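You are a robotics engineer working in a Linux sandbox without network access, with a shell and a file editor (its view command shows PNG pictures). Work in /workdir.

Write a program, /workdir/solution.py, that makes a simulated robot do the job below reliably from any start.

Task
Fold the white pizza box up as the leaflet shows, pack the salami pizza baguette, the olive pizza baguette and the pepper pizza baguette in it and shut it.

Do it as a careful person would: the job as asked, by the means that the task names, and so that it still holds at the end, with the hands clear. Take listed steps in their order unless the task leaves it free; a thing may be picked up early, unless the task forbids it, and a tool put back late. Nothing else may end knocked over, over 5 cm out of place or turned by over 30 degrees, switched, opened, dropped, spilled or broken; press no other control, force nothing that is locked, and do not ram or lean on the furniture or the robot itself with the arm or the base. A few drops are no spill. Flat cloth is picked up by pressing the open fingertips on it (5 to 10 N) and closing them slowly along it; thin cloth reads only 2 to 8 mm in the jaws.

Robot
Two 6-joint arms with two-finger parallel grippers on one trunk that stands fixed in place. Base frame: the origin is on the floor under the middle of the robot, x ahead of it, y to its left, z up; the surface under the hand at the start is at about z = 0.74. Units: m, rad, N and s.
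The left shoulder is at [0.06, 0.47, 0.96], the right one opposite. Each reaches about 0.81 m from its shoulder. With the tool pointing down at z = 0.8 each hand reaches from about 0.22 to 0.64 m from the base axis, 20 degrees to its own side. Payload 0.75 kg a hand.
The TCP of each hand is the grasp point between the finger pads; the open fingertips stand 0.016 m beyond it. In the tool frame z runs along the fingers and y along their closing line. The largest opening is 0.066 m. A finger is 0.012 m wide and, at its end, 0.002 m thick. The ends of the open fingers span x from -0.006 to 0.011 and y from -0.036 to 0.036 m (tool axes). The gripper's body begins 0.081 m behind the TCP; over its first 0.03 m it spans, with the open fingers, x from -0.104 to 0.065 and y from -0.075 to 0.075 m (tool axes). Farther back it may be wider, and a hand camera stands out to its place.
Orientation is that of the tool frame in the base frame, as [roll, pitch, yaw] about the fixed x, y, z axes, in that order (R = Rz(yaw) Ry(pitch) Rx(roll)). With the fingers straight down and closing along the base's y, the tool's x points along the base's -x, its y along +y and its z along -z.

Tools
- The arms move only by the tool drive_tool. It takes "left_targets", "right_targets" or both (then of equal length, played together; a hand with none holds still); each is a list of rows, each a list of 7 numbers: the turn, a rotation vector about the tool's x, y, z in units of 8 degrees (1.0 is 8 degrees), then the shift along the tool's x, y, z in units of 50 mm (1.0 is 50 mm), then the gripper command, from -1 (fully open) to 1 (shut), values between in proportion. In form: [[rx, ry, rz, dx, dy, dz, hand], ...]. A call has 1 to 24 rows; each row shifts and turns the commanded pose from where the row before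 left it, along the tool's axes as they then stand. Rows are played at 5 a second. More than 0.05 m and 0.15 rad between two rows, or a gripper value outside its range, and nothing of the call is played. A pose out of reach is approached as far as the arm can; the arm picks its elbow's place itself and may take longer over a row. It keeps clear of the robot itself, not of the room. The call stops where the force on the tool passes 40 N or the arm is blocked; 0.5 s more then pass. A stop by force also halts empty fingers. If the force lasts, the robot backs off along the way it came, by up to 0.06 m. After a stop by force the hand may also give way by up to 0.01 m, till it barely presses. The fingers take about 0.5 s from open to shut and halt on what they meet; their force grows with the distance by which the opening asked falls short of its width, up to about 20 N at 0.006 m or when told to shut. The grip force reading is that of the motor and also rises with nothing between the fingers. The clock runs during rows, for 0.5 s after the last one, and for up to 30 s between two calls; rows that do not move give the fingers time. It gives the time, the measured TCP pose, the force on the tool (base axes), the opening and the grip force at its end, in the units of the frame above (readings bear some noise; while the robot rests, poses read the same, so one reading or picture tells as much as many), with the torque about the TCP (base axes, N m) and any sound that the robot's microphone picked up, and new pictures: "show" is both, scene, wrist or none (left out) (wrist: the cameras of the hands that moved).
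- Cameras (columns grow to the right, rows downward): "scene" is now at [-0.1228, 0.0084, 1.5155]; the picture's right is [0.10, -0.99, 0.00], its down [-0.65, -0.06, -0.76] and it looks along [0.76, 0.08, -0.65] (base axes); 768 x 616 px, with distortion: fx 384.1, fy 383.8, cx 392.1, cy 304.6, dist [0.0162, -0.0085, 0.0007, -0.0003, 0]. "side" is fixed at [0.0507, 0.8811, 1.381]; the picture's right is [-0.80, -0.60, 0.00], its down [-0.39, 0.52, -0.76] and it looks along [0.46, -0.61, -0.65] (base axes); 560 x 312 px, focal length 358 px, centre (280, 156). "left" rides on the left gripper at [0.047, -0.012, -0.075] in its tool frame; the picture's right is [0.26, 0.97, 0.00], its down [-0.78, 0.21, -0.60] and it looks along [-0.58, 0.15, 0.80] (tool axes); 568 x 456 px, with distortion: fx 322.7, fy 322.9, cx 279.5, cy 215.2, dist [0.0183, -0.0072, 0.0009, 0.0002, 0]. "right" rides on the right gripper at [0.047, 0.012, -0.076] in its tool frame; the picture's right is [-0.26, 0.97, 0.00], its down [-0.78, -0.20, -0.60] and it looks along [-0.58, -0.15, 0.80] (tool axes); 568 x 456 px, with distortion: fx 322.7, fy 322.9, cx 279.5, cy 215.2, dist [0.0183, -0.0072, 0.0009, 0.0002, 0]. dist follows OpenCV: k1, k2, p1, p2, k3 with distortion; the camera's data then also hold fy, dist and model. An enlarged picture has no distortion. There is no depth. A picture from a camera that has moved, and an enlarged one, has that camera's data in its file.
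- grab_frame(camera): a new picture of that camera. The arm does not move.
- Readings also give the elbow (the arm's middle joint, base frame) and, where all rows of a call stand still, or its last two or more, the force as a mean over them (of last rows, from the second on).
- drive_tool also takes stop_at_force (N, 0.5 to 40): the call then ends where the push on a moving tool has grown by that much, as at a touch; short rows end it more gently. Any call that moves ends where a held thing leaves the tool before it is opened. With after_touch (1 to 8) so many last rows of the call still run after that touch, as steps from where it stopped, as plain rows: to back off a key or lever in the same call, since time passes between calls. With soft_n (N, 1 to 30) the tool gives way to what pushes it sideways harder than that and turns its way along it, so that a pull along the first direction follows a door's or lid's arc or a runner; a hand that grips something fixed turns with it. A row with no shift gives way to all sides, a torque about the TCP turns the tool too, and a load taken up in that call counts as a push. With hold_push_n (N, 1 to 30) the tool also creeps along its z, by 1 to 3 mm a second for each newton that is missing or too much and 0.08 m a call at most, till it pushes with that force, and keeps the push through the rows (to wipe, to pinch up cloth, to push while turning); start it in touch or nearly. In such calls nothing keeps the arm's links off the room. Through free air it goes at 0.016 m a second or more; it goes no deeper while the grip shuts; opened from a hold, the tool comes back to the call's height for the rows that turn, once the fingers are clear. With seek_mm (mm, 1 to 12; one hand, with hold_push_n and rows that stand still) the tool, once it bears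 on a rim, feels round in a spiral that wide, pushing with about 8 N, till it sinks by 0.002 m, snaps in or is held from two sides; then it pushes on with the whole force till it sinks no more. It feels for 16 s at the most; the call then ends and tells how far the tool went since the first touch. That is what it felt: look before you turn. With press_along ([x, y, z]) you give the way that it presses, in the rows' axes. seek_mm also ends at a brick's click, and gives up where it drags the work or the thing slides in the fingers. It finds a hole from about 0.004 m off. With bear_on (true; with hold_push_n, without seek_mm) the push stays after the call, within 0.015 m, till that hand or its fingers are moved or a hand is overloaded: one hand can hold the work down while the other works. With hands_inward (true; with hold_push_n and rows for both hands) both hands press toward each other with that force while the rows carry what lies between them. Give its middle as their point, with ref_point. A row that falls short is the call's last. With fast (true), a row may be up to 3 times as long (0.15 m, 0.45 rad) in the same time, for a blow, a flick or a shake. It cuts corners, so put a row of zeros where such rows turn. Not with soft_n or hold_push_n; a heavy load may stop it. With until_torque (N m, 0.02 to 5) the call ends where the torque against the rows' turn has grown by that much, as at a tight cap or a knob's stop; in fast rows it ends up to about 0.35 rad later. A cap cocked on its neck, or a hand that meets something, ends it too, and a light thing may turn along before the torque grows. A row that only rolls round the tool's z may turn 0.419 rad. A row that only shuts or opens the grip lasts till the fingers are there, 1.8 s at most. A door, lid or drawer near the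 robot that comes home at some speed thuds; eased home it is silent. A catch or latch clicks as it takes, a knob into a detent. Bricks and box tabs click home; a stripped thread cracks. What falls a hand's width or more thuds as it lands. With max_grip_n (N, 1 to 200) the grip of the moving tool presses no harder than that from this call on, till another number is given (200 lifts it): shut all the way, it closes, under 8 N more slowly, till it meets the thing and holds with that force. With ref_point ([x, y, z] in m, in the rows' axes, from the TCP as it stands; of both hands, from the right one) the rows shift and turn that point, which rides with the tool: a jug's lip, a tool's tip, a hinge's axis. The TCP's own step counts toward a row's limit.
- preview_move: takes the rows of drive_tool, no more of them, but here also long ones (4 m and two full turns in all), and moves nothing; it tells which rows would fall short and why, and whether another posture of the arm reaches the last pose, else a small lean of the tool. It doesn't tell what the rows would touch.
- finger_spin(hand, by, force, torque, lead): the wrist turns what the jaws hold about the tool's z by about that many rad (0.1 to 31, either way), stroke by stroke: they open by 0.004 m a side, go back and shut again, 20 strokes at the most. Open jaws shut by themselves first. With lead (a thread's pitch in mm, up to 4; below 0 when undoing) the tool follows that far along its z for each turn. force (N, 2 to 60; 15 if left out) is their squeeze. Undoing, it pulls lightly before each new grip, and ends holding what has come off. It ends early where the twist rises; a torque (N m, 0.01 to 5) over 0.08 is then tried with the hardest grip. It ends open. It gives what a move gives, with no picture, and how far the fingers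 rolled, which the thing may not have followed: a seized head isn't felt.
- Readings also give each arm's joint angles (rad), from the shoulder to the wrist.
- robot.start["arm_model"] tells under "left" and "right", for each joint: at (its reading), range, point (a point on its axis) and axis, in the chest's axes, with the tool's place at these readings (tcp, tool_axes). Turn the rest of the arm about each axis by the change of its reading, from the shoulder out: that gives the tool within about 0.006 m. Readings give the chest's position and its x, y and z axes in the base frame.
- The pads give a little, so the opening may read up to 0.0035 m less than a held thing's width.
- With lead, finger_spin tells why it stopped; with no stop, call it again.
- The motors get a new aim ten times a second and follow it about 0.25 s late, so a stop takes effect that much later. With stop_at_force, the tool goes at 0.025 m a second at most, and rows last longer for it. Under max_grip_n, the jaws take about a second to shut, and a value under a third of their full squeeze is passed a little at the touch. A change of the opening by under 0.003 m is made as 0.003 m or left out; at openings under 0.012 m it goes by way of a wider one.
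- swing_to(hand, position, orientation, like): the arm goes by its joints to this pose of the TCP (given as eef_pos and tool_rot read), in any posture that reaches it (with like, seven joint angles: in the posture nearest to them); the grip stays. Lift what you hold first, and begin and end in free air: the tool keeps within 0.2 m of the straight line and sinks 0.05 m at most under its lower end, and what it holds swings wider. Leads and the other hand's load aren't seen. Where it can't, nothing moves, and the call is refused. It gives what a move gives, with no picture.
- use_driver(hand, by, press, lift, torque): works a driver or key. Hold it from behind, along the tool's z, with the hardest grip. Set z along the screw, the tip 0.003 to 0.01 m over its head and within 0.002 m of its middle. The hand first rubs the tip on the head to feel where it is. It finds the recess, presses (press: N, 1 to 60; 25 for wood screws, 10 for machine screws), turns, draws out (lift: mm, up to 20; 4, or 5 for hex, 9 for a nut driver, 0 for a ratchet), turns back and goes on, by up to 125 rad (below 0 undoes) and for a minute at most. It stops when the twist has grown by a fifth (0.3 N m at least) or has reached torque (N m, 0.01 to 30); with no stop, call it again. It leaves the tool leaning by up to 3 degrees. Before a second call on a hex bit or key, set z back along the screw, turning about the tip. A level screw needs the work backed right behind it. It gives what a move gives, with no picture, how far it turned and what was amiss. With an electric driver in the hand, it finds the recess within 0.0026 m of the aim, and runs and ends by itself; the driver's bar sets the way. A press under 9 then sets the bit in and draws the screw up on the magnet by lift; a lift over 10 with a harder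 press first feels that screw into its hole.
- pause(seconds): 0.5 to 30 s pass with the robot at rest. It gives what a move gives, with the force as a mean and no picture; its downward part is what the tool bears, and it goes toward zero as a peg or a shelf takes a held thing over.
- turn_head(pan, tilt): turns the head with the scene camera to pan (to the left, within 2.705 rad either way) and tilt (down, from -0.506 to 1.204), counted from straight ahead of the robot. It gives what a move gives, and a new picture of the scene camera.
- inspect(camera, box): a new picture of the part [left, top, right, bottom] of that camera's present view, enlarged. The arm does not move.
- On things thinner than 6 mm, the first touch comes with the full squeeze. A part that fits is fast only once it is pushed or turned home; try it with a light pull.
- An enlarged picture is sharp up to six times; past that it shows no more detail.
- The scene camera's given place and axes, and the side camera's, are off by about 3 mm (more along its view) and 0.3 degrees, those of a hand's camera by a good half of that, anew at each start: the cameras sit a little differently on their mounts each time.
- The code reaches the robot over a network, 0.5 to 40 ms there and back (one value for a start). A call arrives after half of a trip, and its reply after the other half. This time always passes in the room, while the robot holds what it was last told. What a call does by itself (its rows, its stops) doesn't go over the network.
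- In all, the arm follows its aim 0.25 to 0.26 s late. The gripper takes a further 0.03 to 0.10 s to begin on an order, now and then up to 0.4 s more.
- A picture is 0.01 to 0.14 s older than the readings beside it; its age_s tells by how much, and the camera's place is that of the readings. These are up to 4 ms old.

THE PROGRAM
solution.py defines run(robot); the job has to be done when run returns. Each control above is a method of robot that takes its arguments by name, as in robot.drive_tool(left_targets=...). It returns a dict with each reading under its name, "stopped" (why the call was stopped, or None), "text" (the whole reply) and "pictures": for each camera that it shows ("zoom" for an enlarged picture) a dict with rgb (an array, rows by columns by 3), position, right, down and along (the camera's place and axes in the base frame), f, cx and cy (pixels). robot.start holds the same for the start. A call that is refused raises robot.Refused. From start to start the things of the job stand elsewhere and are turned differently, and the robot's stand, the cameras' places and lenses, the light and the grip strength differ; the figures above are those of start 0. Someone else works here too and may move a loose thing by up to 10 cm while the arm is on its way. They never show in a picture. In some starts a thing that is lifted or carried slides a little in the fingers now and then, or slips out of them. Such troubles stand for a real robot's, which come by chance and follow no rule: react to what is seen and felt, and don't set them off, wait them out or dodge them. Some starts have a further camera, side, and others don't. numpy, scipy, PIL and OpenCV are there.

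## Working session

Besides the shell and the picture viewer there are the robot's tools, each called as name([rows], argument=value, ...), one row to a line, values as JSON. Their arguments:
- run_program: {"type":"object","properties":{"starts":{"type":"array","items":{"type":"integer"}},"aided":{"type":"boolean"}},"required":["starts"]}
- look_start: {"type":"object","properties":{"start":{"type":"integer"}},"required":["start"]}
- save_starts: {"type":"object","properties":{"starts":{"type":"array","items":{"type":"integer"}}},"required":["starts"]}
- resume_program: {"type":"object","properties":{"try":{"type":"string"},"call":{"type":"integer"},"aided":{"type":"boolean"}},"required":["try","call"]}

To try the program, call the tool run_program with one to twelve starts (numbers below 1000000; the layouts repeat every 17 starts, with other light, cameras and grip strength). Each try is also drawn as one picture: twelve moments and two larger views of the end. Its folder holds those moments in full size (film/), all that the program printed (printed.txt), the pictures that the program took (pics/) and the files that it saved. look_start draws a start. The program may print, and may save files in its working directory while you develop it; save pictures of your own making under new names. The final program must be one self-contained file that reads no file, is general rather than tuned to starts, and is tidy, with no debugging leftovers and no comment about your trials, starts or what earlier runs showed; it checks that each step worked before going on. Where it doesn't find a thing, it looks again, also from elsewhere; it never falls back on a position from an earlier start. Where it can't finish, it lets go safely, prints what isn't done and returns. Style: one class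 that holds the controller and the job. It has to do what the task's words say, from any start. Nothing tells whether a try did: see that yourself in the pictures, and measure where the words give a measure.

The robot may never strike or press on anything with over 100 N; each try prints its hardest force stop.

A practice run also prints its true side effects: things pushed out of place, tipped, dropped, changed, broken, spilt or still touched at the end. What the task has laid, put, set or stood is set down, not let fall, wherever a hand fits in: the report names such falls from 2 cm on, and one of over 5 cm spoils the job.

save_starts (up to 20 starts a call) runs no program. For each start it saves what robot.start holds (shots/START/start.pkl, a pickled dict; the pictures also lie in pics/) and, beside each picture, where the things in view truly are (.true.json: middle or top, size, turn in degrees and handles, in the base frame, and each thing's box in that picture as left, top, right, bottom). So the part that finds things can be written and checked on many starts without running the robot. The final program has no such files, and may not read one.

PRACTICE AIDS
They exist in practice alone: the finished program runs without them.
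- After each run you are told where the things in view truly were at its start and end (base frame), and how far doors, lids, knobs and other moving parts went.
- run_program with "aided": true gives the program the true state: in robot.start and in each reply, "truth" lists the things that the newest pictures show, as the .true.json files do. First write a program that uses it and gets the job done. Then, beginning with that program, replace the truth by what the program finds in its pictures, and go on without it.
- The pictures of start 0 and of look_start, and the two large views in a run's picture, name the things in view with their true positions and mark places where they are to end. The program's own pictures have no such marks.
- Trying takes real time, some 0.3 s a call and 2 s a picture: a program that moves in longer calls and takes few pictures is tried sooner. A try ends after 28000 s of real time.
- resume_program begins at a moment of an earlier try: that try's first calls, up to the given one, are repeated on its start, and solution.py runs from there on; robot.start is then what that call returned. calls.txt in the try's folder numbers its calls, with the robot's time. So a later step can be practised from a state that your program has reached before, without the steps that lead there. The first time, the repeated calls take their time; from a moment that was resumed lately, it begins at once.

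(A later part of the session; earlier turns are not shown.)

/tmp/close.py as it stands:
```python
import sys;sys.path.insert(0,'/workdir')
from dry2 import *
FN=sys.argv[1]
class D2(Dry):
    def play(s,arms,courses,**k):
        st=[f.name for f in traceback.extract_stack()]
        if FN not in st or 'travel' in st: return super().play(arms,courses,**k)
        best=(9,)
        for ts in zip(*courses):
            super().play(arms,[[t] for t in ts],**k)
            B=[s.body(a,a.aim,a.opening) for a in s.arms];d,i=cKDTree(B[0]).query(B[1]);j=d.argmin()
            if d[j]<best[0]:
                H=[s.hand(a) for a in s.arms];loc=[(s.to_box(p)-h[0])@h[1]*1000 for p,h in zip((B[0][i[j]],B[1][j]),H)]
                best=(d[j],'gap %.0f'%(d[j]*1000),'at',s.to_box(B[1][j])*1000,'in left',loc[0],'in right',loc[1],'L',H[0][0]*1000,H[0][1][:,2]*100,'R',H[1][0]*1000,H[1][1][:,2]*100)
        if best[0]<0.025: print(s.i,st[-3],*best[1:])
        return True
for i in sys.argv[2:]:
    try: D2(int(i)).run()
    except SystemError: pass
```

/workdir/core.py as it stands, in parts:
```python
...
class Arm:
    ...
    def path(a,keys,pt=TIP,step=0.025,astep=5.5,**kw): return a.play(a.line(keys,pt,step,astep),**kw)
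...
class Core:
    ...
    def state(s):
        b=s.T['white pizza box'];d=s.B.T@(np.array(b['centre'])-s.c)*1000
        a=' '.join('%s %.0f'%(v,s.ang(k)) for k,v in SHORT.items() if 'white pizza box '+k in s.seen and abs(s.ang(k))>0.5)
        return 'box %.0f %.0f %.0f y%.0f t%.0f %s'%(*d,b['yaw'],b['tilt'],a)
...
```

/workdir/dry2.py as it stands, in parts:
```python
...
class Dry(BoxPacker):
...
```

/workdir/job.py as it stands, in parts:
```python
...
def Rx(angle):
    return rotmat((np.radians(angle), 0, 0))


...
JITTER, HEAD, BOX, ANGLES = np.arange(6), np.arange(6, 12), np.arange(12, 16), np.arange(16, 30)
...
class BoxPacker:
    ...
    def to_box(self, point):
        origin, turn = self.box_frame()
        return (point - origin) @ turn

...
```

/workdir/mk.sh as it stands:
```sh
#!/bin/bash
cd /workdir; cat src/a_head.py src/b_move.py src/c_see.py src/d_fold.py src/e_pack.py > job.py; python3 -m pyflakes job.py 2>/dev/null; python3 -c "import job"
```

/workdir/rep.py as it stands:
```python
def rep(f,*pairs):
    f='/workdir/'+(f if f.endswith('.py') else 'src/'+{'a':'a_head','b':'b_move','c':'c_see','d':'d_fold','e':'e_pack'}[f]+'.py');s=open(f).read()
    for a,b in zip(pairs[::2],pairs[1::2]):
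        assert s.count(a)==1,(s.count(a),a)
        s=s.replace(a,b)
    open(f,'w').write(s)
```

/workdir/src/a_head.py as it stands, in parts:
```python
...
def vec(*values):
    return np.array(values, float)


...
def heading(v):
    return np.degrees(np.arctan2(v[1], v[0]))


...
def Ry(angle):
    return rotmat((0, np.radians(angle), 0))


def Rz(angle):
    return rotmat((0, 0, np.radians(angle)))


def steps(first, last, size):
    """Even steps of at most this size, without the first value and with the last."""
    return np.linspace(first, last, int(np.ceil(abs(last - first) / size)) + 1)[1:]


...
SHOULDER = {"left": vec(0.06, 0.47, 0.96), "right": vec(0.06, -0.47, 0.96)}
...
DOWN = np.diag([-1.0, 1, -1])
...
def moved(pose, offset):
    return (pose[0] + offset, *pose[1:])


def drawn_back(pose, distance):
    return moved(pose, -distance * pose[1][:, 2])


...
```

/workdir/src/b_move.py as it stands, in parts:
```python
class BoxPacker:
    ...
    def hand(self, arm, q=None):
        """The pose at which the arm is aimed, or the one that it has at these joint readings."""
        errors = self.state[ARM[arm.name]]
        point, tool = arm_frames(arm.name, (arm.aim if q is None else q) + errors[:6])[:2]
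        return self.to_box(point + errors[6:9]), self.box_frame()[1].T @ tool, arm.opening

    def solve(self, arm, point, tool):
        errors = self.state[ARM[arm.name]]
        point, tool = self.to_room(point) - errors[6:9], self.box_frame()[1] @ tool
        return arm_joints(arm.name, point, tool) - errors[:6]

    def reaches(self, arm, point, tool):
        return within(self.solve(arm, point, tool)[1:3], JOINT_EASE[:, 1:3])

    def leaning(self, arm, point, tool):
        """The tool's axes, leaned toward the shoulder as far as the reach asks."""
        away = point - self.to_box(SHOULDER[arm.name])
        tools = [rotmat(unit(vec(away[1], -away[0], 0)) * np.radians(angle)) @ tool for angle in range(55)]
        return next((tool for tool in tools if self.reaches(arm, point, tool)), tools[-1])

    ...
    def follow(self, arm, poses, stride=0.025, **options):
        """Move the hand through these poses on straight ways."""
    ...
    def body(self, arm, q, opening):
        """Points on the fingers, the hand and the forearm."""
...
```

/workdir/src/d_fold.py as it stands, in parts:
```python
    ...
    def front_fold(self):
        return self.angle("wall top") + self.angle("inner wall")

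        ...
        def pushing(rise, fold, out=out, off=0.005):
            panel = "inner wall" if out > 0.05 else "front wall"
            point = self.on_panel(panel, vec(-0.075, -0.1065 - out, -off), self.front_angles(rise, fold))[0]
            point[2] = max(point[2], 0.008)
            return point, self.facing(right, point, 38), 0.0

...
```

```bash
cd /workdir && cat > /tmp/p3.py <<'EOF'
from rep import rep
rep('d','vec(-0.075, -0.1065 - out, -off)','vec(-0.084, -0.1065 - out, -off)',
'arm, x, start = self.left, 0.045, self.front_fold()','arm, x, start = self.left, 0.058, self.front_fold()')
EOF
python3 /tmp/p3.py && ./mk.sh && python3 dry2.py 0 2 12 14 10 2>&1 | cut -c1-330; echo '{"until":13,"oracle":true,"misses":4,"film":["raise_lid","shut_lid","drag_tray"]}' > dev.json; cat solution.py; free -m
```

```text
The box is folded, packed and shut.
The box is folded, packed and shut.
The box is folded, packed and shut.
The box is folded, packed and shut.
The box is folded, packed and shut.
L0 rows 3239 [410. 232.] [410. 190.] [430. 127.] [430. 170.] [415. 244.] tray [-122.  100.] l0 l10 l35 tray [ 122. -100.] [465. 170.] 
   raise_front/carry r jump -30; lock_front hands 15; fold_wing l q2 2; drag r room -24; lift_off r room -4; shut_lid hands 12; push_lid hands 14
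L2 rows 3130 [402. 244.] [402. 190.] [410. 139.] [410. 170.] [378. 196.] tray [-67.  60.] l35 l10 l0 tray [ 67. -60.] [418. 170.] 
   start_far_side r room -2; crease_side r room -2; raise_front/carry r jump -30; lock_front hands 14; fold_wing l q2 -1; drag r room 2; lift_off r room 9; shut_lid hands 12; push_lid hands 14
L12 rows 3174 [402.  95.] [375.  95.] [410. -70.] [410. 170.] [378. -73.] r0 r0 r0 [418.  55.] 
   lock_front/travel hands 12; lock_front hands 3; fold_wing l q2 -1; shut_lid hands 12; push_lid hands 14
L14 rows 3042 [402. 178.] [402. 178.] [410.  13.] [410. 170.] [378.  10.] r10 r0 r10 [418. 138.] 
   lock_front hands 11; fold_wing l q2 -1; shut_lid hands 12; push_lid hands 14
L10 rows 2968 [402. 334.] [402. 244.] [410. 229.] [410. 229.] [378. 256.] tray [-16.  10.] l35 l18 l0 [418. 239.] 
   start_far_side r room -2; crease_side hands 3; crease_side r room -2; fold_front_ear hands 19; fold_wing l q2 2; grasp_baguette l room 9; shut_lid hands 12; push_lid hands 14
import sys; sys.path.insert(0,'/workdir')
from wrap import run
               total        used        free      shared  buff/cache   available
Mem:            3984         310        3568          13         329        3674
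Swap:              0           0           0
```

```bash
cd /workdir && cat > /tmp/p3.py <<'EOF'
from rep import rep
rep('d','vec(-0.084, -0.1065 - out, -off)','vec(-0.075, -0.1065 - out, -off)',
'arm, x, start = self.left, 0.058, self.front_fold()','arm, x, start = self.left, 0.045, self.front_fold()',
'''        self.follow(right, [pushing(90, angle, 0.085) for angle in (fold, *steps(fold, 120, 8))])
''','''        points = [pushing(90, angle, 0.085)[0] for angle in (fold, *steps(fold, 120, 8))]
        aside = Rz(heading(points[0] - self.to_box(SHOULDER["right"])) - 24) @ Ry(-38) @ DOWN
        self.follow(right, [(point, aside, 0.0) for point in points])
''')
EOF
python3 /tmp/p3.py && ./mk.sh && python3 dry2.py 0 2 12 14 10 1 7 2>&1 | cut -c1-330; python3 /tmp/close.py lock_front 2 12
```

```text
The box is folded, packed and shut.
The box is folded, packed and shut.
The box is folded, packed and shut.
The box is folded, packed and shut.
L0 rows 3251 [410. 232.] [410. 190.] [430. 127.] [430. 170.] [415. 244.] tray [-122.  100.] l0 l10 l35 tray [ 122. -100.] [465. 170.] 
   fold_wing l q2 2; drag r room -24; lift_off r room -4; shut_lid hands 12; push_lid hands 14
L2 rows 3142 [402. 244.] [402. 190.] [410. 139.] [410. 170.] [378. 196.] tray [-67.  60.] l35 l10 l0 tray [ 67. -60.] [418. 170.] 
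   start_far_side r room -2; crease_side r room -2; fold_wing l q2 -1; drag r room 2; lift_off r room 9; shut_lid hands 12; push_lid hands 14
L12 rows 3179 [402.  95.] [375.  95.] [410. -70.] [410. 170.] [378. -73.] r0 r0 r0 [418.  55.] 
   raise_front r q4 -3; raise_front r jump -41; lock_front/travel hands 11; lock_front hands 10; fold_wing l q2 -1; shut_lid hands 12; push_lid hands 14
L14 rows 3060 [402. 178.] [402. 178.] [410.  13.] [410. 170.] [378.  10.] r10 r0 r10 [418. 138.] 
   fold_wing l q2 -1; shut_lid hands 12; push_lid hands 14
L10 rows 2986 [402. 334.] [402. 244.] [410. 229.] [410. 229.] [378. 256.] tray [-16.  10.] l35 l18 l0 [418. 239.] 
   start_far_side r room -2; crease_side hands 3; crease_side r room -2; fold_front_ear hands 19; fold_wing l q2 2; grasp_baguette l room 9; shut_lid hands 12; push_lid hands 14
L1 rows 3113 [402. 297.] [402. 207.] [410. 192.] [410. 192.] [378. 229.] tray [-12.  20.] l0 l10 l35 tray [ 12. -20.] [418. 192.] 
   start_far_side r room -2; crease_side r room -2; fold_front_ear hands 17; fold_wing l q2 -0; shut_lid hands 12; push_lid hands 14
L7 rows 3191 [405. 284.] [405. 194.] [425. 179.] [425. 179.] [410. 256.] tray [-82.  80.] l0 l0 l35 tray [ 82. -80.] [460. 179.] 
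   fold_front_ear hands 16; fold_wing l q2 2; hold_box r q1 2; drag r room -14; lift_off r room -4; shut_lid hands 12; push_lid hands 14
The box is folded, packed and shut.
12 approach gap 11 at [-45. -76. 185.] in left [ 63.   1. -97.] in right [-106.  -22. -101.] L [ 45. -89. 105.] [ 21.  -5. -98.] R [-75. -72.  41.] [ 48.  38. -79.]
12 arrive gap 10 at [-45. -76. 185.] in left [  63.    1. -111.] in right [-106.  -22. -101.] L [ 45. -89.  85.] [ 21.  -5. -98.] R [-75. -72.  41.] [ 48.  38. -79.]
12 lock_front gap 22 at [-51. -82. 179.] in left [  63.    1. -111.] in right [ -95.  -22. -101.] L [ 45. -89.  64.] [ 21.  -5. -98.] R [-75. -72.  41.] [ 48.  38. -79.]
The box is folded, packed and shut.
```

```bash
cd /workdir && cat > /tmp/scan.py <<'EOF'
import sys;sys.path.insert(0,'/workdir')
from dry2 import *
for L,box in ((12,(.375,.087)),(2,(.402,.19)),(10,(.402,.244))):
    s=Dry(L);s.state[BOX]=(*box,.74,0);l,r=s.arms
    pitch=next(p for p in range(0,31,3) if s.reaches(l,vec(.045,-.108,.01),Rx(3)@Ry(-p)@DOWN))
    BL=cKDTree(np.vstack([s.body(l,s.solve(l,vec(.045,-.089,z),Rx(-3)@Ry(-pitch)@DOWN),.056) for z in(.035,.055,.075,.105)]))
    print(L,pitch);p=vec(-.075,-.072,.041);away=heading(p-s.to_box(SHOULDER['right']))
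    for lean in (25,32,38,45,52):
        row=[]
        for t in (24,12,0,-12,-24,-36,-48):
            q=s.solve(r,p,Rz(away+t)@Ry(-lean)@DOWN);B=s.body(r,q,0)
            row.append('%3.0f(q1 %2.0f q3 %4.0f q4 %2.0f)'%(BL.query(B)[0].min()*1000,*np.degrees(q[[1,3,4]])))
        print(lean,' '.join(row))
EOF
python3 /tmp/scan.py
```

```text
12 15
25   1(q1 37 q3   23 q4 31)   1(q1 36 q3   14 q4 27)   2(q1 35 q3    0 q4 25)   3(q1 36 q3  -14 q4 27)   2(q1 37 q3  -23 q4 31)   2(q1 38 q3  -28 q4 37)   2(q1 41 q3  -30 q4 44)
32   3(q1 35 q3   41 q4 24)   2(q1 34 q3   29 q4 16)   3(q1 34 q3   -0 q4 13)   9(q1 34 q3  -29 q4 16)   8(q1 35 q3  -41 q4 24)   7(q1 37 q3  -44 q4 32)   4(q1 40 q3  -43 q4 42)
38   2(q1 35 q3   65 q4 21)   2(q1 34 q3   65 q4 11)   5(q1 33 q3   -0 q4  3)   9(q1 34 q3  -65 q4 11)   7(q1 35 q3  -65 q4 21)   6(q1 37 q3  -60 q4 31)   9(q1 40 q3  -54 q4 41)
45   2(q1 35 q3   94 q4 23)   3(q1 34 q3  122 q4 14)  12(q1 33 q3  180 q4  9)  14(q1 34 q3 -122 q4 14)  16(q1 35 q3  -94 q4 23)  20(q1 38 q3  -78 q4 32)  23(q1 41 q3  -67 q4 43)
52   1(q1 37 q3  115 q4 29)   3(q1 35 q3  144 q4 23)  18(q1 35 q3 -180 q4 21)  24(q1 35 q3 -144 q4 23)  29(q1 37 q3 -115 q4 29)  34(q1 39 q3  -93 q4 37)  39(q1 43 q3  -78 q4 47)
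2 0
25   3(q1 56 q3   15 q4 49)   1(q1 55 q3    8 q4 45)   4(q1 54 q3    0 q4 43)  14(q1 55 q3   -8 q4 45)  24(q1 56 q3  -15 q4 49)  16(q1 59 q3  -20 q4 56)   7(q1 64 q3  -22 q4 65)
32   3(q1 53 q3   24 q4 38)   4(q1 51 q3   14 q4 32)  11(q1 50 q3   -0 q4 30)  25(q1 51 q3  -14 q4 32)  24(q1 53 q3  -24 q4 38)  17(q1 56 q3  -30 q4 47)  16(q1 61 q3  -32 q4 58)
38   3(q1 51 q3   37 q4 31)   7(q1 49 q3   25 q4 22)  21(q1 48 q3    0 q4 19)  30(q1 49 q3  -25 q4 22)  28(q1 51 q3  -37 q4 31)  28(q1 54 q3  -40 q4 41)  30(q1 59 q3  -41 q4 53)
45   7(q1 50 q3   58 q4 25)  19(q1 48 q3   53 q4 14)  33(q1 47 q3    0 q4  7)  37(q1 48 q3  -53 q4 14)  40(q1 50 q3  -58 q4 25)  43(q1 53 q3  -56 q4 38)  47(q1 58 q3  -52 q4 51)
52  13(q1 50 q3   85 q4 25)  26(q1 48 q3  105 q4 13)  42(q1 47 q3  180 q4  6)  48(q1 48 q3 -105 q4 13)  53(q1 50 q3  -85 q4 25)  59(q1 53 q3  -72 q4 37)  64(q1 59 q3  -63 q4 51)
10 0
25   3(q1 77 q3   12 q4 69)   1(q1 77 q3    6 q4 67)   3(q1 77 q3    0 q4 67)  14(q1 77 q3   -6 q4 67)  21(q1 77 q3  -12 q4 69)   8(q1 77 q3  -17 q4 73)   9(q1 77 q3  -21 q4 77)
32   3(q1 67 q3   19 q4 52)   3(q1 64 q3   11 q4 45)  10(q1 63 q3    0 q4 42)  23(q1 64 q3  -11 q4 45)  25(q1 67 q3  -19 q4 52)  18(q1 78 q3  -23 q4 67)  21(q1 78 q3  -27 q4 73)
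38   2(q1 62 q3   28 q4 41)   4(q1 59 q3   17 q4 33)  19(q1 58 q3   -0 q4 30)  31(q1 59 q3  -17 q4 33)  28(q1 62 q3  -28 q4 41)  27(q1 68 q3  -32 q4 53)  32(q1 79 q3  -33 q4 70)
45   4(q1 59 q3   43 q4 32)  17(q1 57 q3   31 q4 21)  30(q1 56 q3    0 q4 16)  37(q1 57 q3  -31 q4 21)  39(q1 59 q3  -43 q4 32)  43(q1 65 q3  -45 q4 45)  46(q1 79 q3  -42 q4 65)
52  10(q1 58 q3   65 q4 27)  25(q1 56 q3   66 q4 14)  39(q1 55 q3   -0 q4  4)  47(q1 56 q3  -66 q4 14)  52(q1 58 q3  -65 q4 27)  58(q1 63 q3  -60 q4 41)  63(q1 74 q3  -54 q4 58)
```

```bash
cd /workdir && cat > /tmp/p3.py <<'EOF'
from rep import rep
rep('d','''        points = [pushing(90, angle, 0.085)[0] for angle in (fold, *steps(fold, 120, 8))]
        aside = Rz(heading(points[0] - self.to_box(SHOULDER["right"])) - 24) @ Ry(-38) @ DOWN
        self.follow(right, [(point, aside, 0.0) for point in points])
''','''        self.follow(right, [pushing(90, angle, 0.085) for angle in (fold, *steps(fold, 120, 8))])
        point = self.hand(right)[0]
        away = heading(point - self.to_box(SHOULDER["right"]))
        self.follow(right, [(point, self.leaning(right, point, Rz(away + turn) @ Ry(-lean) @ DOWN), 0.0)
                            for turn, lean in ((0, 25), (-30, 45))])
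''')
EOF
python3 /tmp/p3.py && ./mk.sh && python3 dry2.py 0 2 12 14 10 1 7 2>&1 | cut -c1-330; python3 /tmp/close.py raise_front 2 12
```

```text
L0 rows 3261 [410. 232.] [410. 190.] [430. 127.] [430. 170.] [415. 244.] tray [-122.  100.] l0 l10 l35 tray [ 122. -100.] [465. 170.] 
   fold_wing l q2 2; drag r room -24; lift_off r room -4; shut_lid hands 12; push_lid hands 14
L2 rows 3154 [402. 244.] [402. 190.] [410. 139.] [410. 170.] [378. 196.] tray [-67.  60.] l35 l10 l0 tray [ 67. -60.] [418. 170.] 
   start_far_side r room -2; crease_side r room -2; fold_wing l q2 -1; drag r room 2; lift_off r room 9; shut_lid hands 12; push_lid hands 14
L12 rows 3189 [402.  95.] [375.  95.] [410. -70.] [410. 170.] [378. -73.] r0 r0 r0 [418.  55.] 
   lock_front r room 9; fold_wing l q2 -1; shut_lid hands 12; push_lid hands 14
L14 rows 3067 [402. 178.] [402. 178.] [410.  13.] [410. 170.] [378.  10.] r10 r0 r10 [418. 138.] 
   fold_wing l q2 -1; shut_lid hands 12; push_lid hands 14
L10 rows 2993 [402. 334.] [402. 244.] [410. 229.] [410. 229.] [378. 256.] tray [-16.  10.] l35 l18 l0 [418. 239.] 
   start_far_side r room -2; crease_side hands 3; crease_side r room -2; fold_front_ear hands 19; fold_wing l q2 2; grasp_baguette l room 9; shut_lid hands 12; push_lid hands 14
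L1 rows 3121 [402. 297.] [402. 207.] [410. 192.] [410. 192.] [378. 229.] tray [-12.  20.] l0 l10 l35 tray [ 12. -20.] [418. 192.] 
   start_far_side r room -2; crease_side r room -2; fold_front_ear hands 17; fold_wing l q2 -0; shut_lid hands 12; push_lid hands 14
L7 rows 3201 [405. 284.] [405. 194.] [425. 179.] [425. 179.] [410. 256.] tray [-82.  80.] l0 l0 l35 tray [ 82. -80.] [460. 179.] 
   fold_front_ear hands 16; fold_wing l q2 2; hold_box r q1 2; drag r room -14; lift_off r room -4; shut_lid hands 12; push_lid hands 14
The box is folded, packed and shut.
The box is folded, packed and shut.
```

```bash
cd /workdir && cat > /tmp/p3.py <<'EOF'
from rep import rep
rep('d','[drawn_back(self.hand(self.right), 0.07)])','[moved(drawn_back(self.hand(self.right), 0.05), (0, 0, 0.025))])')
EOF
python3 /tmp/p3.py && ./mk.sh && python3 dry2.py 2 12 2>&1 | cut -c1-330; (while true; do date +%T; free -m | sed -n 2p; uptime; sleep 300; done > /tmp/load.txt 2>&1 &) 
```

```text
The box is folded, packed and shut.
The box is folded, packed and shut.
L2 rows 3154 [402. 244.] [402. 190.] [410. 139.] [410. 170.] [378. 196.] tray [-67.  60.] l35 l10 l0 tray [ 67. -60.] [418. 170.] 
   start_far_side r room -2; crease_side r room -2; fold_wing l q2 -1; drag r room 2; lift_off r room 9; shut_lid hands 12; push_lid hands 14
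L12 rows 3188 [402.  95.] [375.  95.] [410. -70.] [410. 170.] [378. -73.] r0 r0 r0 [418.  55.] 
   fold_wing l q2 -1; shut_lid hands 12; push_lid hands 14
```

run_program(starts=[17,18,19,20,22,23,24,27,29,31], aided=true)

```text
start 17: the program ran to its end; ended at 281 s after 148 calls; force stops 0; side effects: none; picture: runs/065_start17/film.png
truly, at the start (base frame, m): white pizza box middle [0.511, 0.233, 0.741], turned 8.0 degrees; salami pizza baguette middle [0.472, -0.099, 0.754], turned -87.0 degrees; white pizza box inside top [0.51, 0.234, 0.743], turned 8.0 degrees; olive pizza baguette middle [0.552, -0.1, 0.754], turned -89.0 degrees; pepper pizza baguette middle [0.633, -0.101, 0.754], turned -91.0 degrees; white pizza box left side middle [0.381, 0.215, 0.741], turned to 0.0 degrees (shut 90.0, open 0.0); white pizza box left back ear middle [0.363, 0.344, 0.741], turned to 0.0 degrees (shut 90.0, open 0.0); white pizza box left front ear middle [0.399, 0.084, 0.741], turned to -0.0 degrees (shut 90.0, open 0.0); white pizza box back wall middle [0.493, 0.363, 0.741], turned to -0.0 degrees (shut 90.0, open 0.0); white pizza box front wall middle [0.529, 0.103, 0.741], turned to -0.0 degrees (shut 90.0, open 0.0); baking tray middle [0.552, -0.1, 0.746], turned -89.0 degrees; white pizza box wall top middle [0.532, 0.075, 0.741], turned to -0.0 degrees (shut 90.0, open 0.0); white pizza box inner wall middle [0.536, 0.048, 0.741], turned to 0.0 degrees (shut 90.0, open 0.0); white pizza box left lid wing middle [0.355, 0.474, 0.741], turned to 0.0 degrees (shut 90.0, open 0.0); white pizza box right side middle [0.64, 0.251, 0.741], turned to 0.0 degrees (shut 90.0, open 0.0); white pizza box lid middle [0.475, 0.488, 0.741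], turned to 0.0 degrees (shut 90.0, open 0.0)
truly, at the end (base frame, m): white pizza box middle [0.6, 0.259, 0.742], turned 18.0 degrees; salami pizza baguette middle [0.472, -0.099, 0.754], turned -87.0 degrees; white pizza box inside top [0.6, 0.26, 0.743], turned 18.0 degrees; olive pizza baguette middle [0.552, -0.1, 0.754], turned -89.0 degrees; pepper pizza baguette middle [0.633, -0.101, 0.754], turned -91.0 degrees; white pizza box left lid wing middle [0.404, 0.469, 0.742], turned to 0.0 degrees (shut 90.0, open 0.0); white pizza box lid flap middle [0.483, 0.619, 0.742], turned to 0.1 degrees (shut 90.0, open 0.0); white pizza box lid middle [0.521, 0.503, 0.741], turned to 0.1 degrees (shut 90.0, open 0.0); white pizza box left back ear middle [0.442, 0.345, 0.759], turned to 0.3 degrees (shut 90.0, open 0.0); blue t-shirt middle [0.54, -0.395, 0.779], its own corners (two of the hem, then the upper outer ends) [[0.459, -0.39, 0.746], [0.535, -0.372, 0.745], [0.557, -0.493, 0.745], [0.479, -0.322, 0.747]], the middle of its top edge [0.632, -0.448, 0.746], 17% lying open; white tub middle [0.531, -0.405, 0.777], turned -90.0 degrees; green shorts middle [0.526, 0.868, 0.777], its own corners (two of the hem, then the upper outer ends) [[0.474, 0.877, 0.745], [0.479, 0.759, 0.745], [0.588, 0.745, 0.747], [0.614, 0.894, 0.747]], the middle of its top edge [0.543, 0.79, 0.745], 18% lying open
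truly, parts that move: white pizza box left side turns from 90 (shut) to 0 (open) degrees: 0 at the start, 0 to 90.9 on the way, 45.3 at the end; white pizza box left back ear turns from 90 (shut) to 0 (open) degrees: 0 at the start, 0 to 0.3 on the way, 0.3 at the end; white pizza box left front ear turns from 90 (shut) to 0 (open) degrees: -0 at the start, -0.1 to -0 on the way, -0.1 at the end; white pizza box back wall turns from 90 (shut) to 0 (open) degrees: -0 at the start, -0.1 to 0.1 on the way, -0.1 at the end; white pizza box front wall turns from 90 (shut) to 0 (open) degrees: -0 at the start, -0.1 to 0.1 on the way, -0.1 at the end; white pizza box wall top turns from 90 (shut) to 0 (open) degrees: -0 at the start, -0 to -0 on the way, 0 at the end; white pizza box inner wall turns from 90 (shut) to 0 (open) degrees: 0 at the start, 0 to 0 on the way, 0 at the end; white pizza box left lid wing turns from 90 (shut) to 0 (open) degrees: 0 at the start, 0 to 0 on the way, 0 at the end
Trying to raise the near side wall: the left hand doesn't hold the card.
Trying to raise the near side wall: the left arm doesn't reach.
Trying to raise the near side wall: the left arm doesn't reach.
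Trying to raise the near side wall: the left hand doesn't hold the card.
Stopped: could not raise the near side wall. Not done: raise the near side wall, raise the far side wall, set the near side wall upright, fold the ears in, lock the front wall, raise the lid, fold the wings and the flap in, let go of the box, pack the salami baguette, pack the olive baguette, pack the pepper baguette, put the tray back, shut the lid.

start 18: the program ran to its end; ended at 966 s after 417 calls; force stops 0; side effects: pizza carton left side is still touched; pizza carton roll is still touched; picture: runs/065_start18/film.png
truly, at the start (base frame, m): white pizza box middle [0.499, 0.318, 0.741], turned 11.0 degrees; salami pizza baguette middle [0.351, -0.031, 0.754], turned -88.0 degrees; white pizza box inside top [0.499, 0.32, 0.743], turned 11.0 degrees; olive pizza baguette middle [0.431, -0.033, 0.754], turned -90.0 degrees; pepper pizza baguette middle [0.511, -0.035, 0.754], turned -92.0 degrees; baking tray middle [0.431, -0.033, 0.746], turned -90.0 degrees; white pizza box left front ear middle [0.396, 0.164, 0.741], turned to -0.0 degrees (shut 90.0, open 0.0); white pizza box left side middle [0.37, 0.294, 0.741], turned to 0.0 degrees (shut 90.0, open 0.0); white pizza box inner wall middle [0.535, 0.135, 0.741], turned to 0.0 degrees (shut 90.0, open 0.0); white pizza box left back ear middle [0.346, 0.422, 0.741], turned to 0.0 degrees (shut 90.0, open 0.0); white pizza box wall top middle [0.529, 0.162, 0.741], turned to -0.0 degrees (shut 90.0, open 0.0); white pizza box back wall middle [0.474, 0.447, 0.741], turned to -0.0 degrees (shut 90.0, open 0.0); blue t-shirt middle [0.49, -0.295, 0.779], its own corners (two of the hem, then the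 upper outer ends) [[0.409, -0.29, 0.746], [0.485, -0.272, 0.745], [0.506, -0.393, 0.745], [0.429, -0.222, 0.747]], the middle of its top edge [0.582, -0.348, 0.746], 17% lying open; white pizza box front wall middle [0.524, 0.189, 0.741], turned to -0.0 degrees (shut 90.0, open 0.0); white tub middle [0.481, -0.305, 0.777], turned -90.0 degrees; white pizza box right side middle [0.628, 0.343, 0.741], turned to 0.0 degrees (shut 90.0, open 0.0)
truly, at the end (base frame, m): white pizza box middle [0.419, 0.201, 0.742], turned -1.0 degrees; salami pizza baguette middle [0.351, -0.031, 0.754], turned -88.0 degrees; white pizza box inside top [0.419, 0.203, 0.743], turned -1.0 degrees; olive pizza baguette middle [0.431, -0.033, 0.754], turned -90.0 degrees; pepper pizza baguette middle [0.511, -0.035, 0.754], turned -92.0 degrees; white pizza box left front ear middle [0.339, 0.1, 0.766], turned to 89.6 degrees (shut 90.0, open 0.0); white pizza box left side middle [0.312, 0.204, 0.766], turned to 90.0 degrees (shut 90.0, open 0.0); white pizza box right lid wing middle [0.546, 0.414, 0.85], turned to 1.4 degrees (shut 90.0, open 0.0); white pizza box inner wall middle [0.416, 0.102, 0.767], turned to 90.6 degrees (shut 90.0, open 0.0); white pizza box wall top middle [0.416, 0.098, 0.791], turned to 88.6 degrees (shut 90.0, open 0.0); white pizza box front wall middle [0.416, 0.095, 0.766], turned to 89.4 degrees (shut 90.0, open 0.0); white pizza box lid flap middle [0.426, 0.499, 0.934], turned to -15.0 degrees (shut 90.0, open 0.0); white pizza box lid middle [0.424, 0.415, 0.847], turned to 11.4 degrees (shut 90.0, open 0.0); white pizza box left back ear middle [0.343, 0.307, 0.766], turned to 89.4 degrees (shut 90.0, open 0.0); white pizza box right front ear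 middle [0.494, 0.096, 0.766], turned to 89.6 degrees (shut 90.0, open 0.0); white pizza box back wall middle [0.422, 0.328, 0.756], turned to 36.9 degrees (shut 90.0, open 0.0)
truly, parts that move: white pizza box left front ear turns from 90 (shut) to 0 (open) degrees: -0 at the start, -9.6 to 146.9 on the way, 89.6 at the end; white pizza box left side turns from 90 (shut) to 0 (open) degrees: 0 at the start, 0 to 140.5 on the way, 90 at the end; white pizza box inner wall turns from 90 (shut) to 0 (open) degrees: 0 at the start, 0 to 110.2 on the way, 90.6 at the end; white pizza box left back ear turns from 90 (shut) to 0 (open) degrees: 0 at the start, -9.9 to 149.9 on the way, 89.4 at the end; white pizza box wall top turns from 90 (shut) to 0 (open) degrees: -0 at the start, -0.1 to 97.4 on the way, 88.6 at the end; white pizza box back wall turns from 90 (shut) to 0 (open) degrees: -0 at the start, -2.6 to 88.1 on the way, 36.9 at the end; white pizza box front wall turns from 90 (shut) to 0 (open) degrees: -0 at the start, -0.8 to 90.7 on the way, 89.4 at the end; white pizza box right side turns from 90 (shut) to 0 (open) degrees: 0 at the start, 0 to 143.6 on the way, 89.1 at the end
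Trying to raise the far side wall: the arm was stopped: stopped in row 14 (left hand): the held thing left the tool; the commanded pose is now the measured one.
Trying to fold the far wing in: the left arm doesn't reach.
Trying to fold the wings and the flap in: the left arm doesn't reach.
Stopped: the left arm doesn't reach. Not done: fold the wings and the flap in, let go of the box, pack the salami baguette, pack the olive baguette, pack the pepper baguette, put the tray back, shut the lid.

start 19: the program ran to its end; ended at 900 s after 400 calls; force stops 0; side effects: pizza carton left side is still touched; pizza carton roll is still touched; picture: runs/065_start19/film.png
truly, at the start (base frame, m): white pizza box middle [0.461, 0.281, 0.741], turned -3.0 degrees; salami pizza baguette middle [0.536, -0.107, 0.754], turned 87.0 degrees; white pizza box inside top [0.461, 0.283, 0.743], turned -3.0 degrees; olive pizza baguette middle [0.456, -0.097, 0.754], turned 85.0 degrees; pepper pizza baguette middle [0.377, -0.086, 0.754], turned 83.0 degrees; white pizza box left side middle [0.33, 0.287, 0.741], turned to 0.0 degrees (shut 90.0, open 0.0); white pizza box left back ear middle [0.336, 0.418, 0.741], turned to 0.0 degrees (shut 90.0, open 0.0); white pizza box back wall middle [0.467, 0.412, 0.741], turned to 0.0 degrees (shut 90.0, open 0.0); white pizza box left front ear middle [0.324, 0.155, 0.741], turned to -0.0 degrees (shut 90.0, open 0.0); white pizza box front wall middle [0.455, 0.15, 0.741], turned to -0.0 degrees (shut 90.0, open 0.0); white pizza box wall top middle [0.454, 0.122, 0.741], turned to -0.0 degrees (shut 90.0, open 0.0); white pizza box right side middle [0.592, 0.275, 0.741], turned to 0.0 degrees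 (shut 90.0, open 0.0); white pizza box inner wall middle [0.453, 0.095, 0.741], turned to 0.0 degrees (shut 90.0, open 0.0); white pizza box right back ear middle [0.598, 0.406, 0.741], turned to 0.0 degrees (shut 90.0, open 0.0); white pizza box left lid wing middle [0.351, 0.547, 0.741], turned to 0.0 degrees (shut 90.0, open 0.0); white pizza box lid middle [0.472, 0.538, 0.741], turned to 0.0 degrees (shut 90.0, open 0.0)
truly, at the end (base frame, m): white pizza box middle [0.408, 0.17, 0.743], turned -6.0 degrees; salami pizza baguette middle [0.536, -0.107, 0.754], turned 87.0 degrees; white pizza box inside top [0.408, 0.172, 0.745], turned -6.0 degrees; olive pizza baguette middle [0.456, -0.097, 0.754], turned 85.0 degrees; pepper pizza baguette middle [0.377, -0.086, 0.754], turned 83.0 degrees; white pizza box left front ear middle [0.32, 0.076, 0.766], turned to 89.6 degrees (shut 90.0, open 0.0); white pizza box left side middle [0.302, 0.182, 0.768], turned to 90.6 degrees (shut 90.0, open 0.0); white pizza box inner wall middle [0.397, 0.071, 0.767], turned to 89.0 degrees (shut 90.0, open 0.0); white pizza box wall top middle [0.397, 0.066, 0.791], turned to 90.2 degrees (shut 90.0, open 0.0); white pizza box front wall middle [0.396, 0.064, 0.766], turned to 89.4 degrees (shut 90.0, open 0.0); white pizza box right lid wing middle [0.552, 0.37, 0.855], turned to 1.2 degrees (shut 90.0, open 0.0); white pizza box lid flap middle [0.441, 0.464, 0.94], turned to -13.9 degrees (shut 90.0, open 0.0); white pizza box left back ear middle [0.341, 0.281, 0.769], turned to 89.9 degrees (shut 90.0, open 0.0); white pizza box right front ear middle [0.474, 0.058, 0.766], turned to 89.6 degrees (shut 90.0, open 0.0); white pizza box lid middle [0.432, 0.381,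 0.852], turned to 11.9 degrees (shut 90.0, open 0.0); white pizza box back wall middle [0.422, 0.296, 0.76], turned to 36.1 degrees (shut 90.0, open 0.0)
truly, parts that move: white pizza box left side turns from 90 (shut) to 0 (open) degrees: 0 at the start, 0 to 140.4 on the way, 90.6 at the end; white pizza box left back ear turns from 90 (shut) to 0 (open) degrees: 0 at the start, -9.8 to 151.1 on the way, 89.9 at the end; white pizza box back wall turns from 90 (shut) to 0 (open) degrees: 0 at the start, -1.2 to 90.5 on the way, 36.1 at the end; white pizza box left front ear turns from 90 (shut) to 0 (open) degrees: -0 at the start, -9.5 to 149.9 on the way, 89.6 at the end; white pizza box front wall turns from 90 (shut) to 0 (open) degrees: -0 at the start, -0.1 to 91.1 on the way, 89.4 at the end; white pizza box wall top turns from 90 (shut) to 0 (open) degrees: -0 at the start, -0.2 to 97.3 on the way, 90.2 at the end; white pizza box right side turns from 90 (shut) to 0 (open) degrees: 0 at the start, 0 to 142.3 on the way, 89.2 at the end; white pizza box inner wall turns from 90 (shut) to 0 (open) degrees: 0 at the start, 0 to 109.4 on the way, 89 at the end
Trying to fold the far wing in: the left arm doesn't reach.
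Trying to fold the far wing in: the left arm doesn't reach.
Trying to fold the wings and the flap in: the left arm doesn't reach.
Stopped: the left arm doesn't reach. Not done: fold the wings and the flap in, let go of the box, pack the salami baguette, pack the olive baguette, pack the pepper baguette, put the tray back, shut the lid.

start 20: the program ran to its end; ended at 1015 s after 463 calls; force stops 0; side effects: none; picture: runs/065_start20/film.png
truly, at the start (base frame, m): white pizza box middle [0.459, 0.186, 0.741], turned -13.0 degrees; salami pizza baguette middle [0.436, -0.161, 0.754], turned -95.0 degrees; white pizza box inside top [0.459, 0.187, 0.743], turned -13.0 degrees; olive pizza baguette middle [0.515, -0.174, 0.754], turned -97.0 degrees; pepper pizza baguette middle [0.594, -0.187, 0.754], turned -99.0 degrees; white pizza box left front ear middle [0.302, 0.085, 0.741], turned to -0.0 degrees (shut 90.0, open 0.0); white pizza box front wall middle [0.43, 0.058, 0.741], turned to -0.0 degrees (shut 90.0, open 0.0); white pizza box wall top middle [0.424, 0.03, 0.741], turned to -0.0 degrees (shut 90.0, open 0.0); white pizza box inner wall middle [0.418, 0.004, 0.741], turned to 0.0 degrees (shut 90.0, open 0.0); white pizza box left side middle [0.331, 0.214, 0.741], turned to 0.0 degrees (shut 90.0, open 0.0); white pizza box right front ear middle [0.558, 0.028, 0.741], turned to -0.0 degrees (shut 90.0, open 0.0); white pizza box right side middle [0.587, 0.157, 0.741], turned to 0.0 degrees (shut 90.0, open 0.0); white pizza box left back ear middle [0.36, 0.342, 0.741], turned to 0.0 degrees (shut 90.0, open 0.0); white pizza box back wall middle [0.488, 0.314, 0.741], turned to -0.0 degrees (shut 90.0, open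 0.0); baking tray middle [0.515, -0.174, 0.746], turned -97.0 degrees; white pizza box right back ear middle [0.615, 0.285, 0.741], turned to 0.0 degrees (shut 90.0, open 0.0)
truly, at the end (base frame, m): white pizza box middle [0.422, 0.16, 0.741], turned -1.0 degrees; salami pizza baguette middle [0.436, -0.161, 0.754], turned -95.0 degrees; white pizza box inside top [0.423, 0.162, 0.743], turned -1.0 degrees; olive pizza baguette middle [0.515, -0.174, 0.754], turned -97.0 degrees; pepper pizza baguette middle [0.594, -0.187, 0.754], turned -99.0 degrees; white pizza box lid flap middle [0.428, 0.465, 0.926], turned to -12.7 degrees (shut 90.0, open 0.0); white pizza box left lid wing middle [0.323, 0.368, 0.858], turned to 85.9 degrees (shut 90.0, open 0.0); white pizza box lid middle [0.427, 0.378, 0.842], turned to 12.1 degrees (shut 90.0, open 0.0); blue t-shirt middle [0.49, -0.445, 0.779], its own corners (two of the hem, then the upper outer ends) [[0.409, -0.44, 0.746], [0.485, -0.422, 0.745], [0.506, -0.543, 0.745], [0.429, -0.372, 0.747]], the middle of its top edge [0.582, -0.498, 0.746], 17% lying open; white tub middle [0.481, -0.455, 0.777], turned -90.0 degrees; green shorts middle [0.477, 0.817, 0.777], its own corners (two of the hem, then the upper outer ends) [[0.425, 0.826, 0.745], [0.43, 0.709, 0.745], [0.538, 0.694, 0.747], [0.565, 0.844, 0.747]], the middle of its top edge [0.493, 0.739, 0.745], 18% lying open; white pizza box right lid wing middle [0.548, 0.378, 0.845], turned to 1.4 degrees (shut 90.0, open 0.0); red tub middle [0.476, 0.808, 0.777], turned -90.0 degrees
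truly, parts that move: white pizza box left front ear turns from 90 (shut) to 0 (open) degrees: -0 at the start, -1.2 to 154.2 on the way, 89.6 at the end; white pizza box front wall turns from 90 (shut) to 0 (open) degrees: -0 at the start, -1.3 to 90.5 on the way, 89.4 at the end; white pizza box wall top turns from 90 (shut) to 0 (open) degrees: -0 at the start, -0.2 to 97.1 on the way, 92 at the end; white pizza box inner wall turns from 90 (shut) to 0 (open) degrees: 0 at the start, 0 to 109.7 on the way, 87.1 at the end; white pizza box left side turns from 90 (shut) to 0 (open) degrees: 0 at the start, 0 to 135.1 on the way, 90 at the end; white pizza box right front ear turns from 90 (shut) to 0 (open) degrees: -0 at the start, -16.7 to 139.1 on the way, 89.6 at the end; white pizza box right side turns from 90 (shut) to 0 (open) degrees: 0 at the start, 0 to 143.4 on the way, 89.4 at the end; white pizza box left back ear turns from 90 (shut) to 0 (open) degrees: 0 at the start, -1.5 to 150.1 on the way, 89.5 at the end
Trying to fold the far wing in: the left arm finds no free way.
Trying to fold the far wing in: the left arm doesn't reach.
Trying to fold the far wing in: the left arm finds no free way.
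Trying to fold the far wing in: the left arm doesn't reach.
Trying to fold the wings and the flap in: could not fold the far wing in.
dev stop at call 463

start 22: the program ran to its end; ended at 1096 s after 492 calls; force stops 0; side effects: pizza carton right dust is still touched; pizza carton left side is still touched; pizza carton roll is still touched; picture: runs/065_start22/film.png
truly, at the start (base frame, m): white pizza box middle [0.474, 0.236, 0.741], turned -10.0 degrees; salami pizza baguette middle [0.466, -0.117, 0.754], turned -88.0 degrees; white pizza box inside top [0.475, 0.238, 0.743], turned -10.0 degrees; olive pizza baguette middle [0.546, -0.12, 0.754], turned -90.0 degrees; pepper pizza baguette middle [0.626, -0.123, 0.754], turned -92.0 degrees; white pizza box back wall middle [0.497, 0.365, 0.741], turned to -0.0 degrees (shut 90.0, open 0.0); white pizza box left side middle [0.345, 0.259, 0.741], turned to 0.0 degrees (shut 90.0, open 0.0); white pizza box left back ear middle [0.368, 0.387, 0.741], turned to 0.0 degrees (shut 90.0, open 0.0); white pizza box right side middle [0.604, 0.213, 0.741], turned to 0.0 degrees (shut 90.0, open 0.0); white pizza box front wall middle [0.452, 0.107, 0.741], turned to -0.0 degrees (shut 90.0, open 0.0); white pizza box right back ear middle [0.626, 0.342, 0.741], turned to 0.0 degrees (shut 90.0, open 0.0); white pizza box left front ear middle [0.322, 0.128, 0.741], turned to -0.0 degrees (shut 90.0, open 0.0); white pizza box lid middle [0.519, 0.489, 0.741], turned to 0.0 degrees (shut 90.0, open 0.0); white pizza box inner wall middle [0.442, 0.052, 0.741], turned to 0.0 degrees (shut 90.0, open 0.0); baking tray middle [0.546, -0.12, 0.746], turned -90.0 degrees; white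 pizza box wall top middle [0.447, 0.079, 0.741], turned to -0.0 degrees (shut 90.0, open 0.0)
truly, at the end (base frame, m): white pizza box middle [0.415, 0.163, 0.743], turned -4.0 degrees; salami pizza baguette middle [0.466, -0.117, 0.754], turned -88.0 degrees; white pizza box inside top [0.415, 0.165, 0.745], turned -4.0 degrees; olive pizza baguette middle [0.546, -0.12, 0.754], turned -90.0 degrees; pepper pizza baguette middle [0.626, -0.123, 0.754], turned -92.0 degrees; white pizza box left side middle [0.309, 0.17, 0.768], turned to 91.2 degrees (shut 90.0, open 0.0); white pizza box left front ear middle [0.332, 0.065, 0.765], turned to 89.6 degrees (shut 90.0, open 0.0); white pizza box right lid wing middle [0.55, 0.377, 0.846], turned to 1.2 degrees (shut 90.0, open 0.0); white pizza box inner wall middle [0.409, 0.063, 0.767], turned to 89.3 degrees (shut 90.0, open 0.0); white pizza box wall top middle [0.408, 0.059, 0.791], turned to 89.9 degrees (shut 90.0, open 0.0); white pizza box front wall middle [0.408, 0.056, 0.766], turned to 89.4 degrees (shut 90.0, open 0.0); white pizza box lid flap middle [0.434, 0.471, 0.925], turned to -14.3 degrees (shut 90.0, open 0.0); white pizza box lid middle [0.429, 0.382, 0.844], turned to 11.6 degrees (shut 90.0, open 0.0); white pizza box left back ear middle [0.343, 0.271, 0.769], turned to 89.8 degrees (shut 90.0, open 0.0); white pizza box right front ear middle [0.486, 0.055, 0.766], turned to 89.6 degrees (shut 90.0, open 0.0); white pizza box back wall middle [0.423, 0.29, 0.759], turned to 32.4 degrees (shut 90.0, open 0.0)
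truly, parts that move: white pizza box back wall turns from 90 (shut) to 0 (open) degrees: -0 at the start, -0.5 to 90.5 on the way, 32.4 at the end; white pizza box left side turns from 90 (shut) to 0 (open) degrees: 0 at the start, 0 to 139.8 on the way, 91.2 at the end; white pizza box left back ear turns from 90 (shut) to 0 (open) degrees: 0 at the start, -8.4 to 150.5 on the way, 89.8 at the end; white pizza box right side turns from 90 (shut) to 0 (open) degrees: 0 at the start, 0 to 141.9 on the way, 89.2 at the end; white pizza box front wall turns from 90 (shut) to 0 (open) degrees: -0 at the start, -1.2 to 90.5 on the way, 89.4 at the end; white pizza box right back ear turns from 90 (shut) to 0 (open) degrees: 0 at the start, -13 to 150.4 on the way, 89.4 at the end; white pizza box left front ear turns from 90 (shut) to 0 (open) degrees: -0 at the start, -8.1 to 146.6 on the way, 89.6 at the end; white pizza box lid turns from 90 (shut) to 0 (open) degrees: 0 at the start, -3.3 to 33.2 on the way, 11.6 at the end
Trying to fold the far wing in: the left arm doesn't reach.
Trying to fold the far wing in: the left arm doesn't reach.
Trying to fold the wings and the flap in: the left arm doesn't reach.
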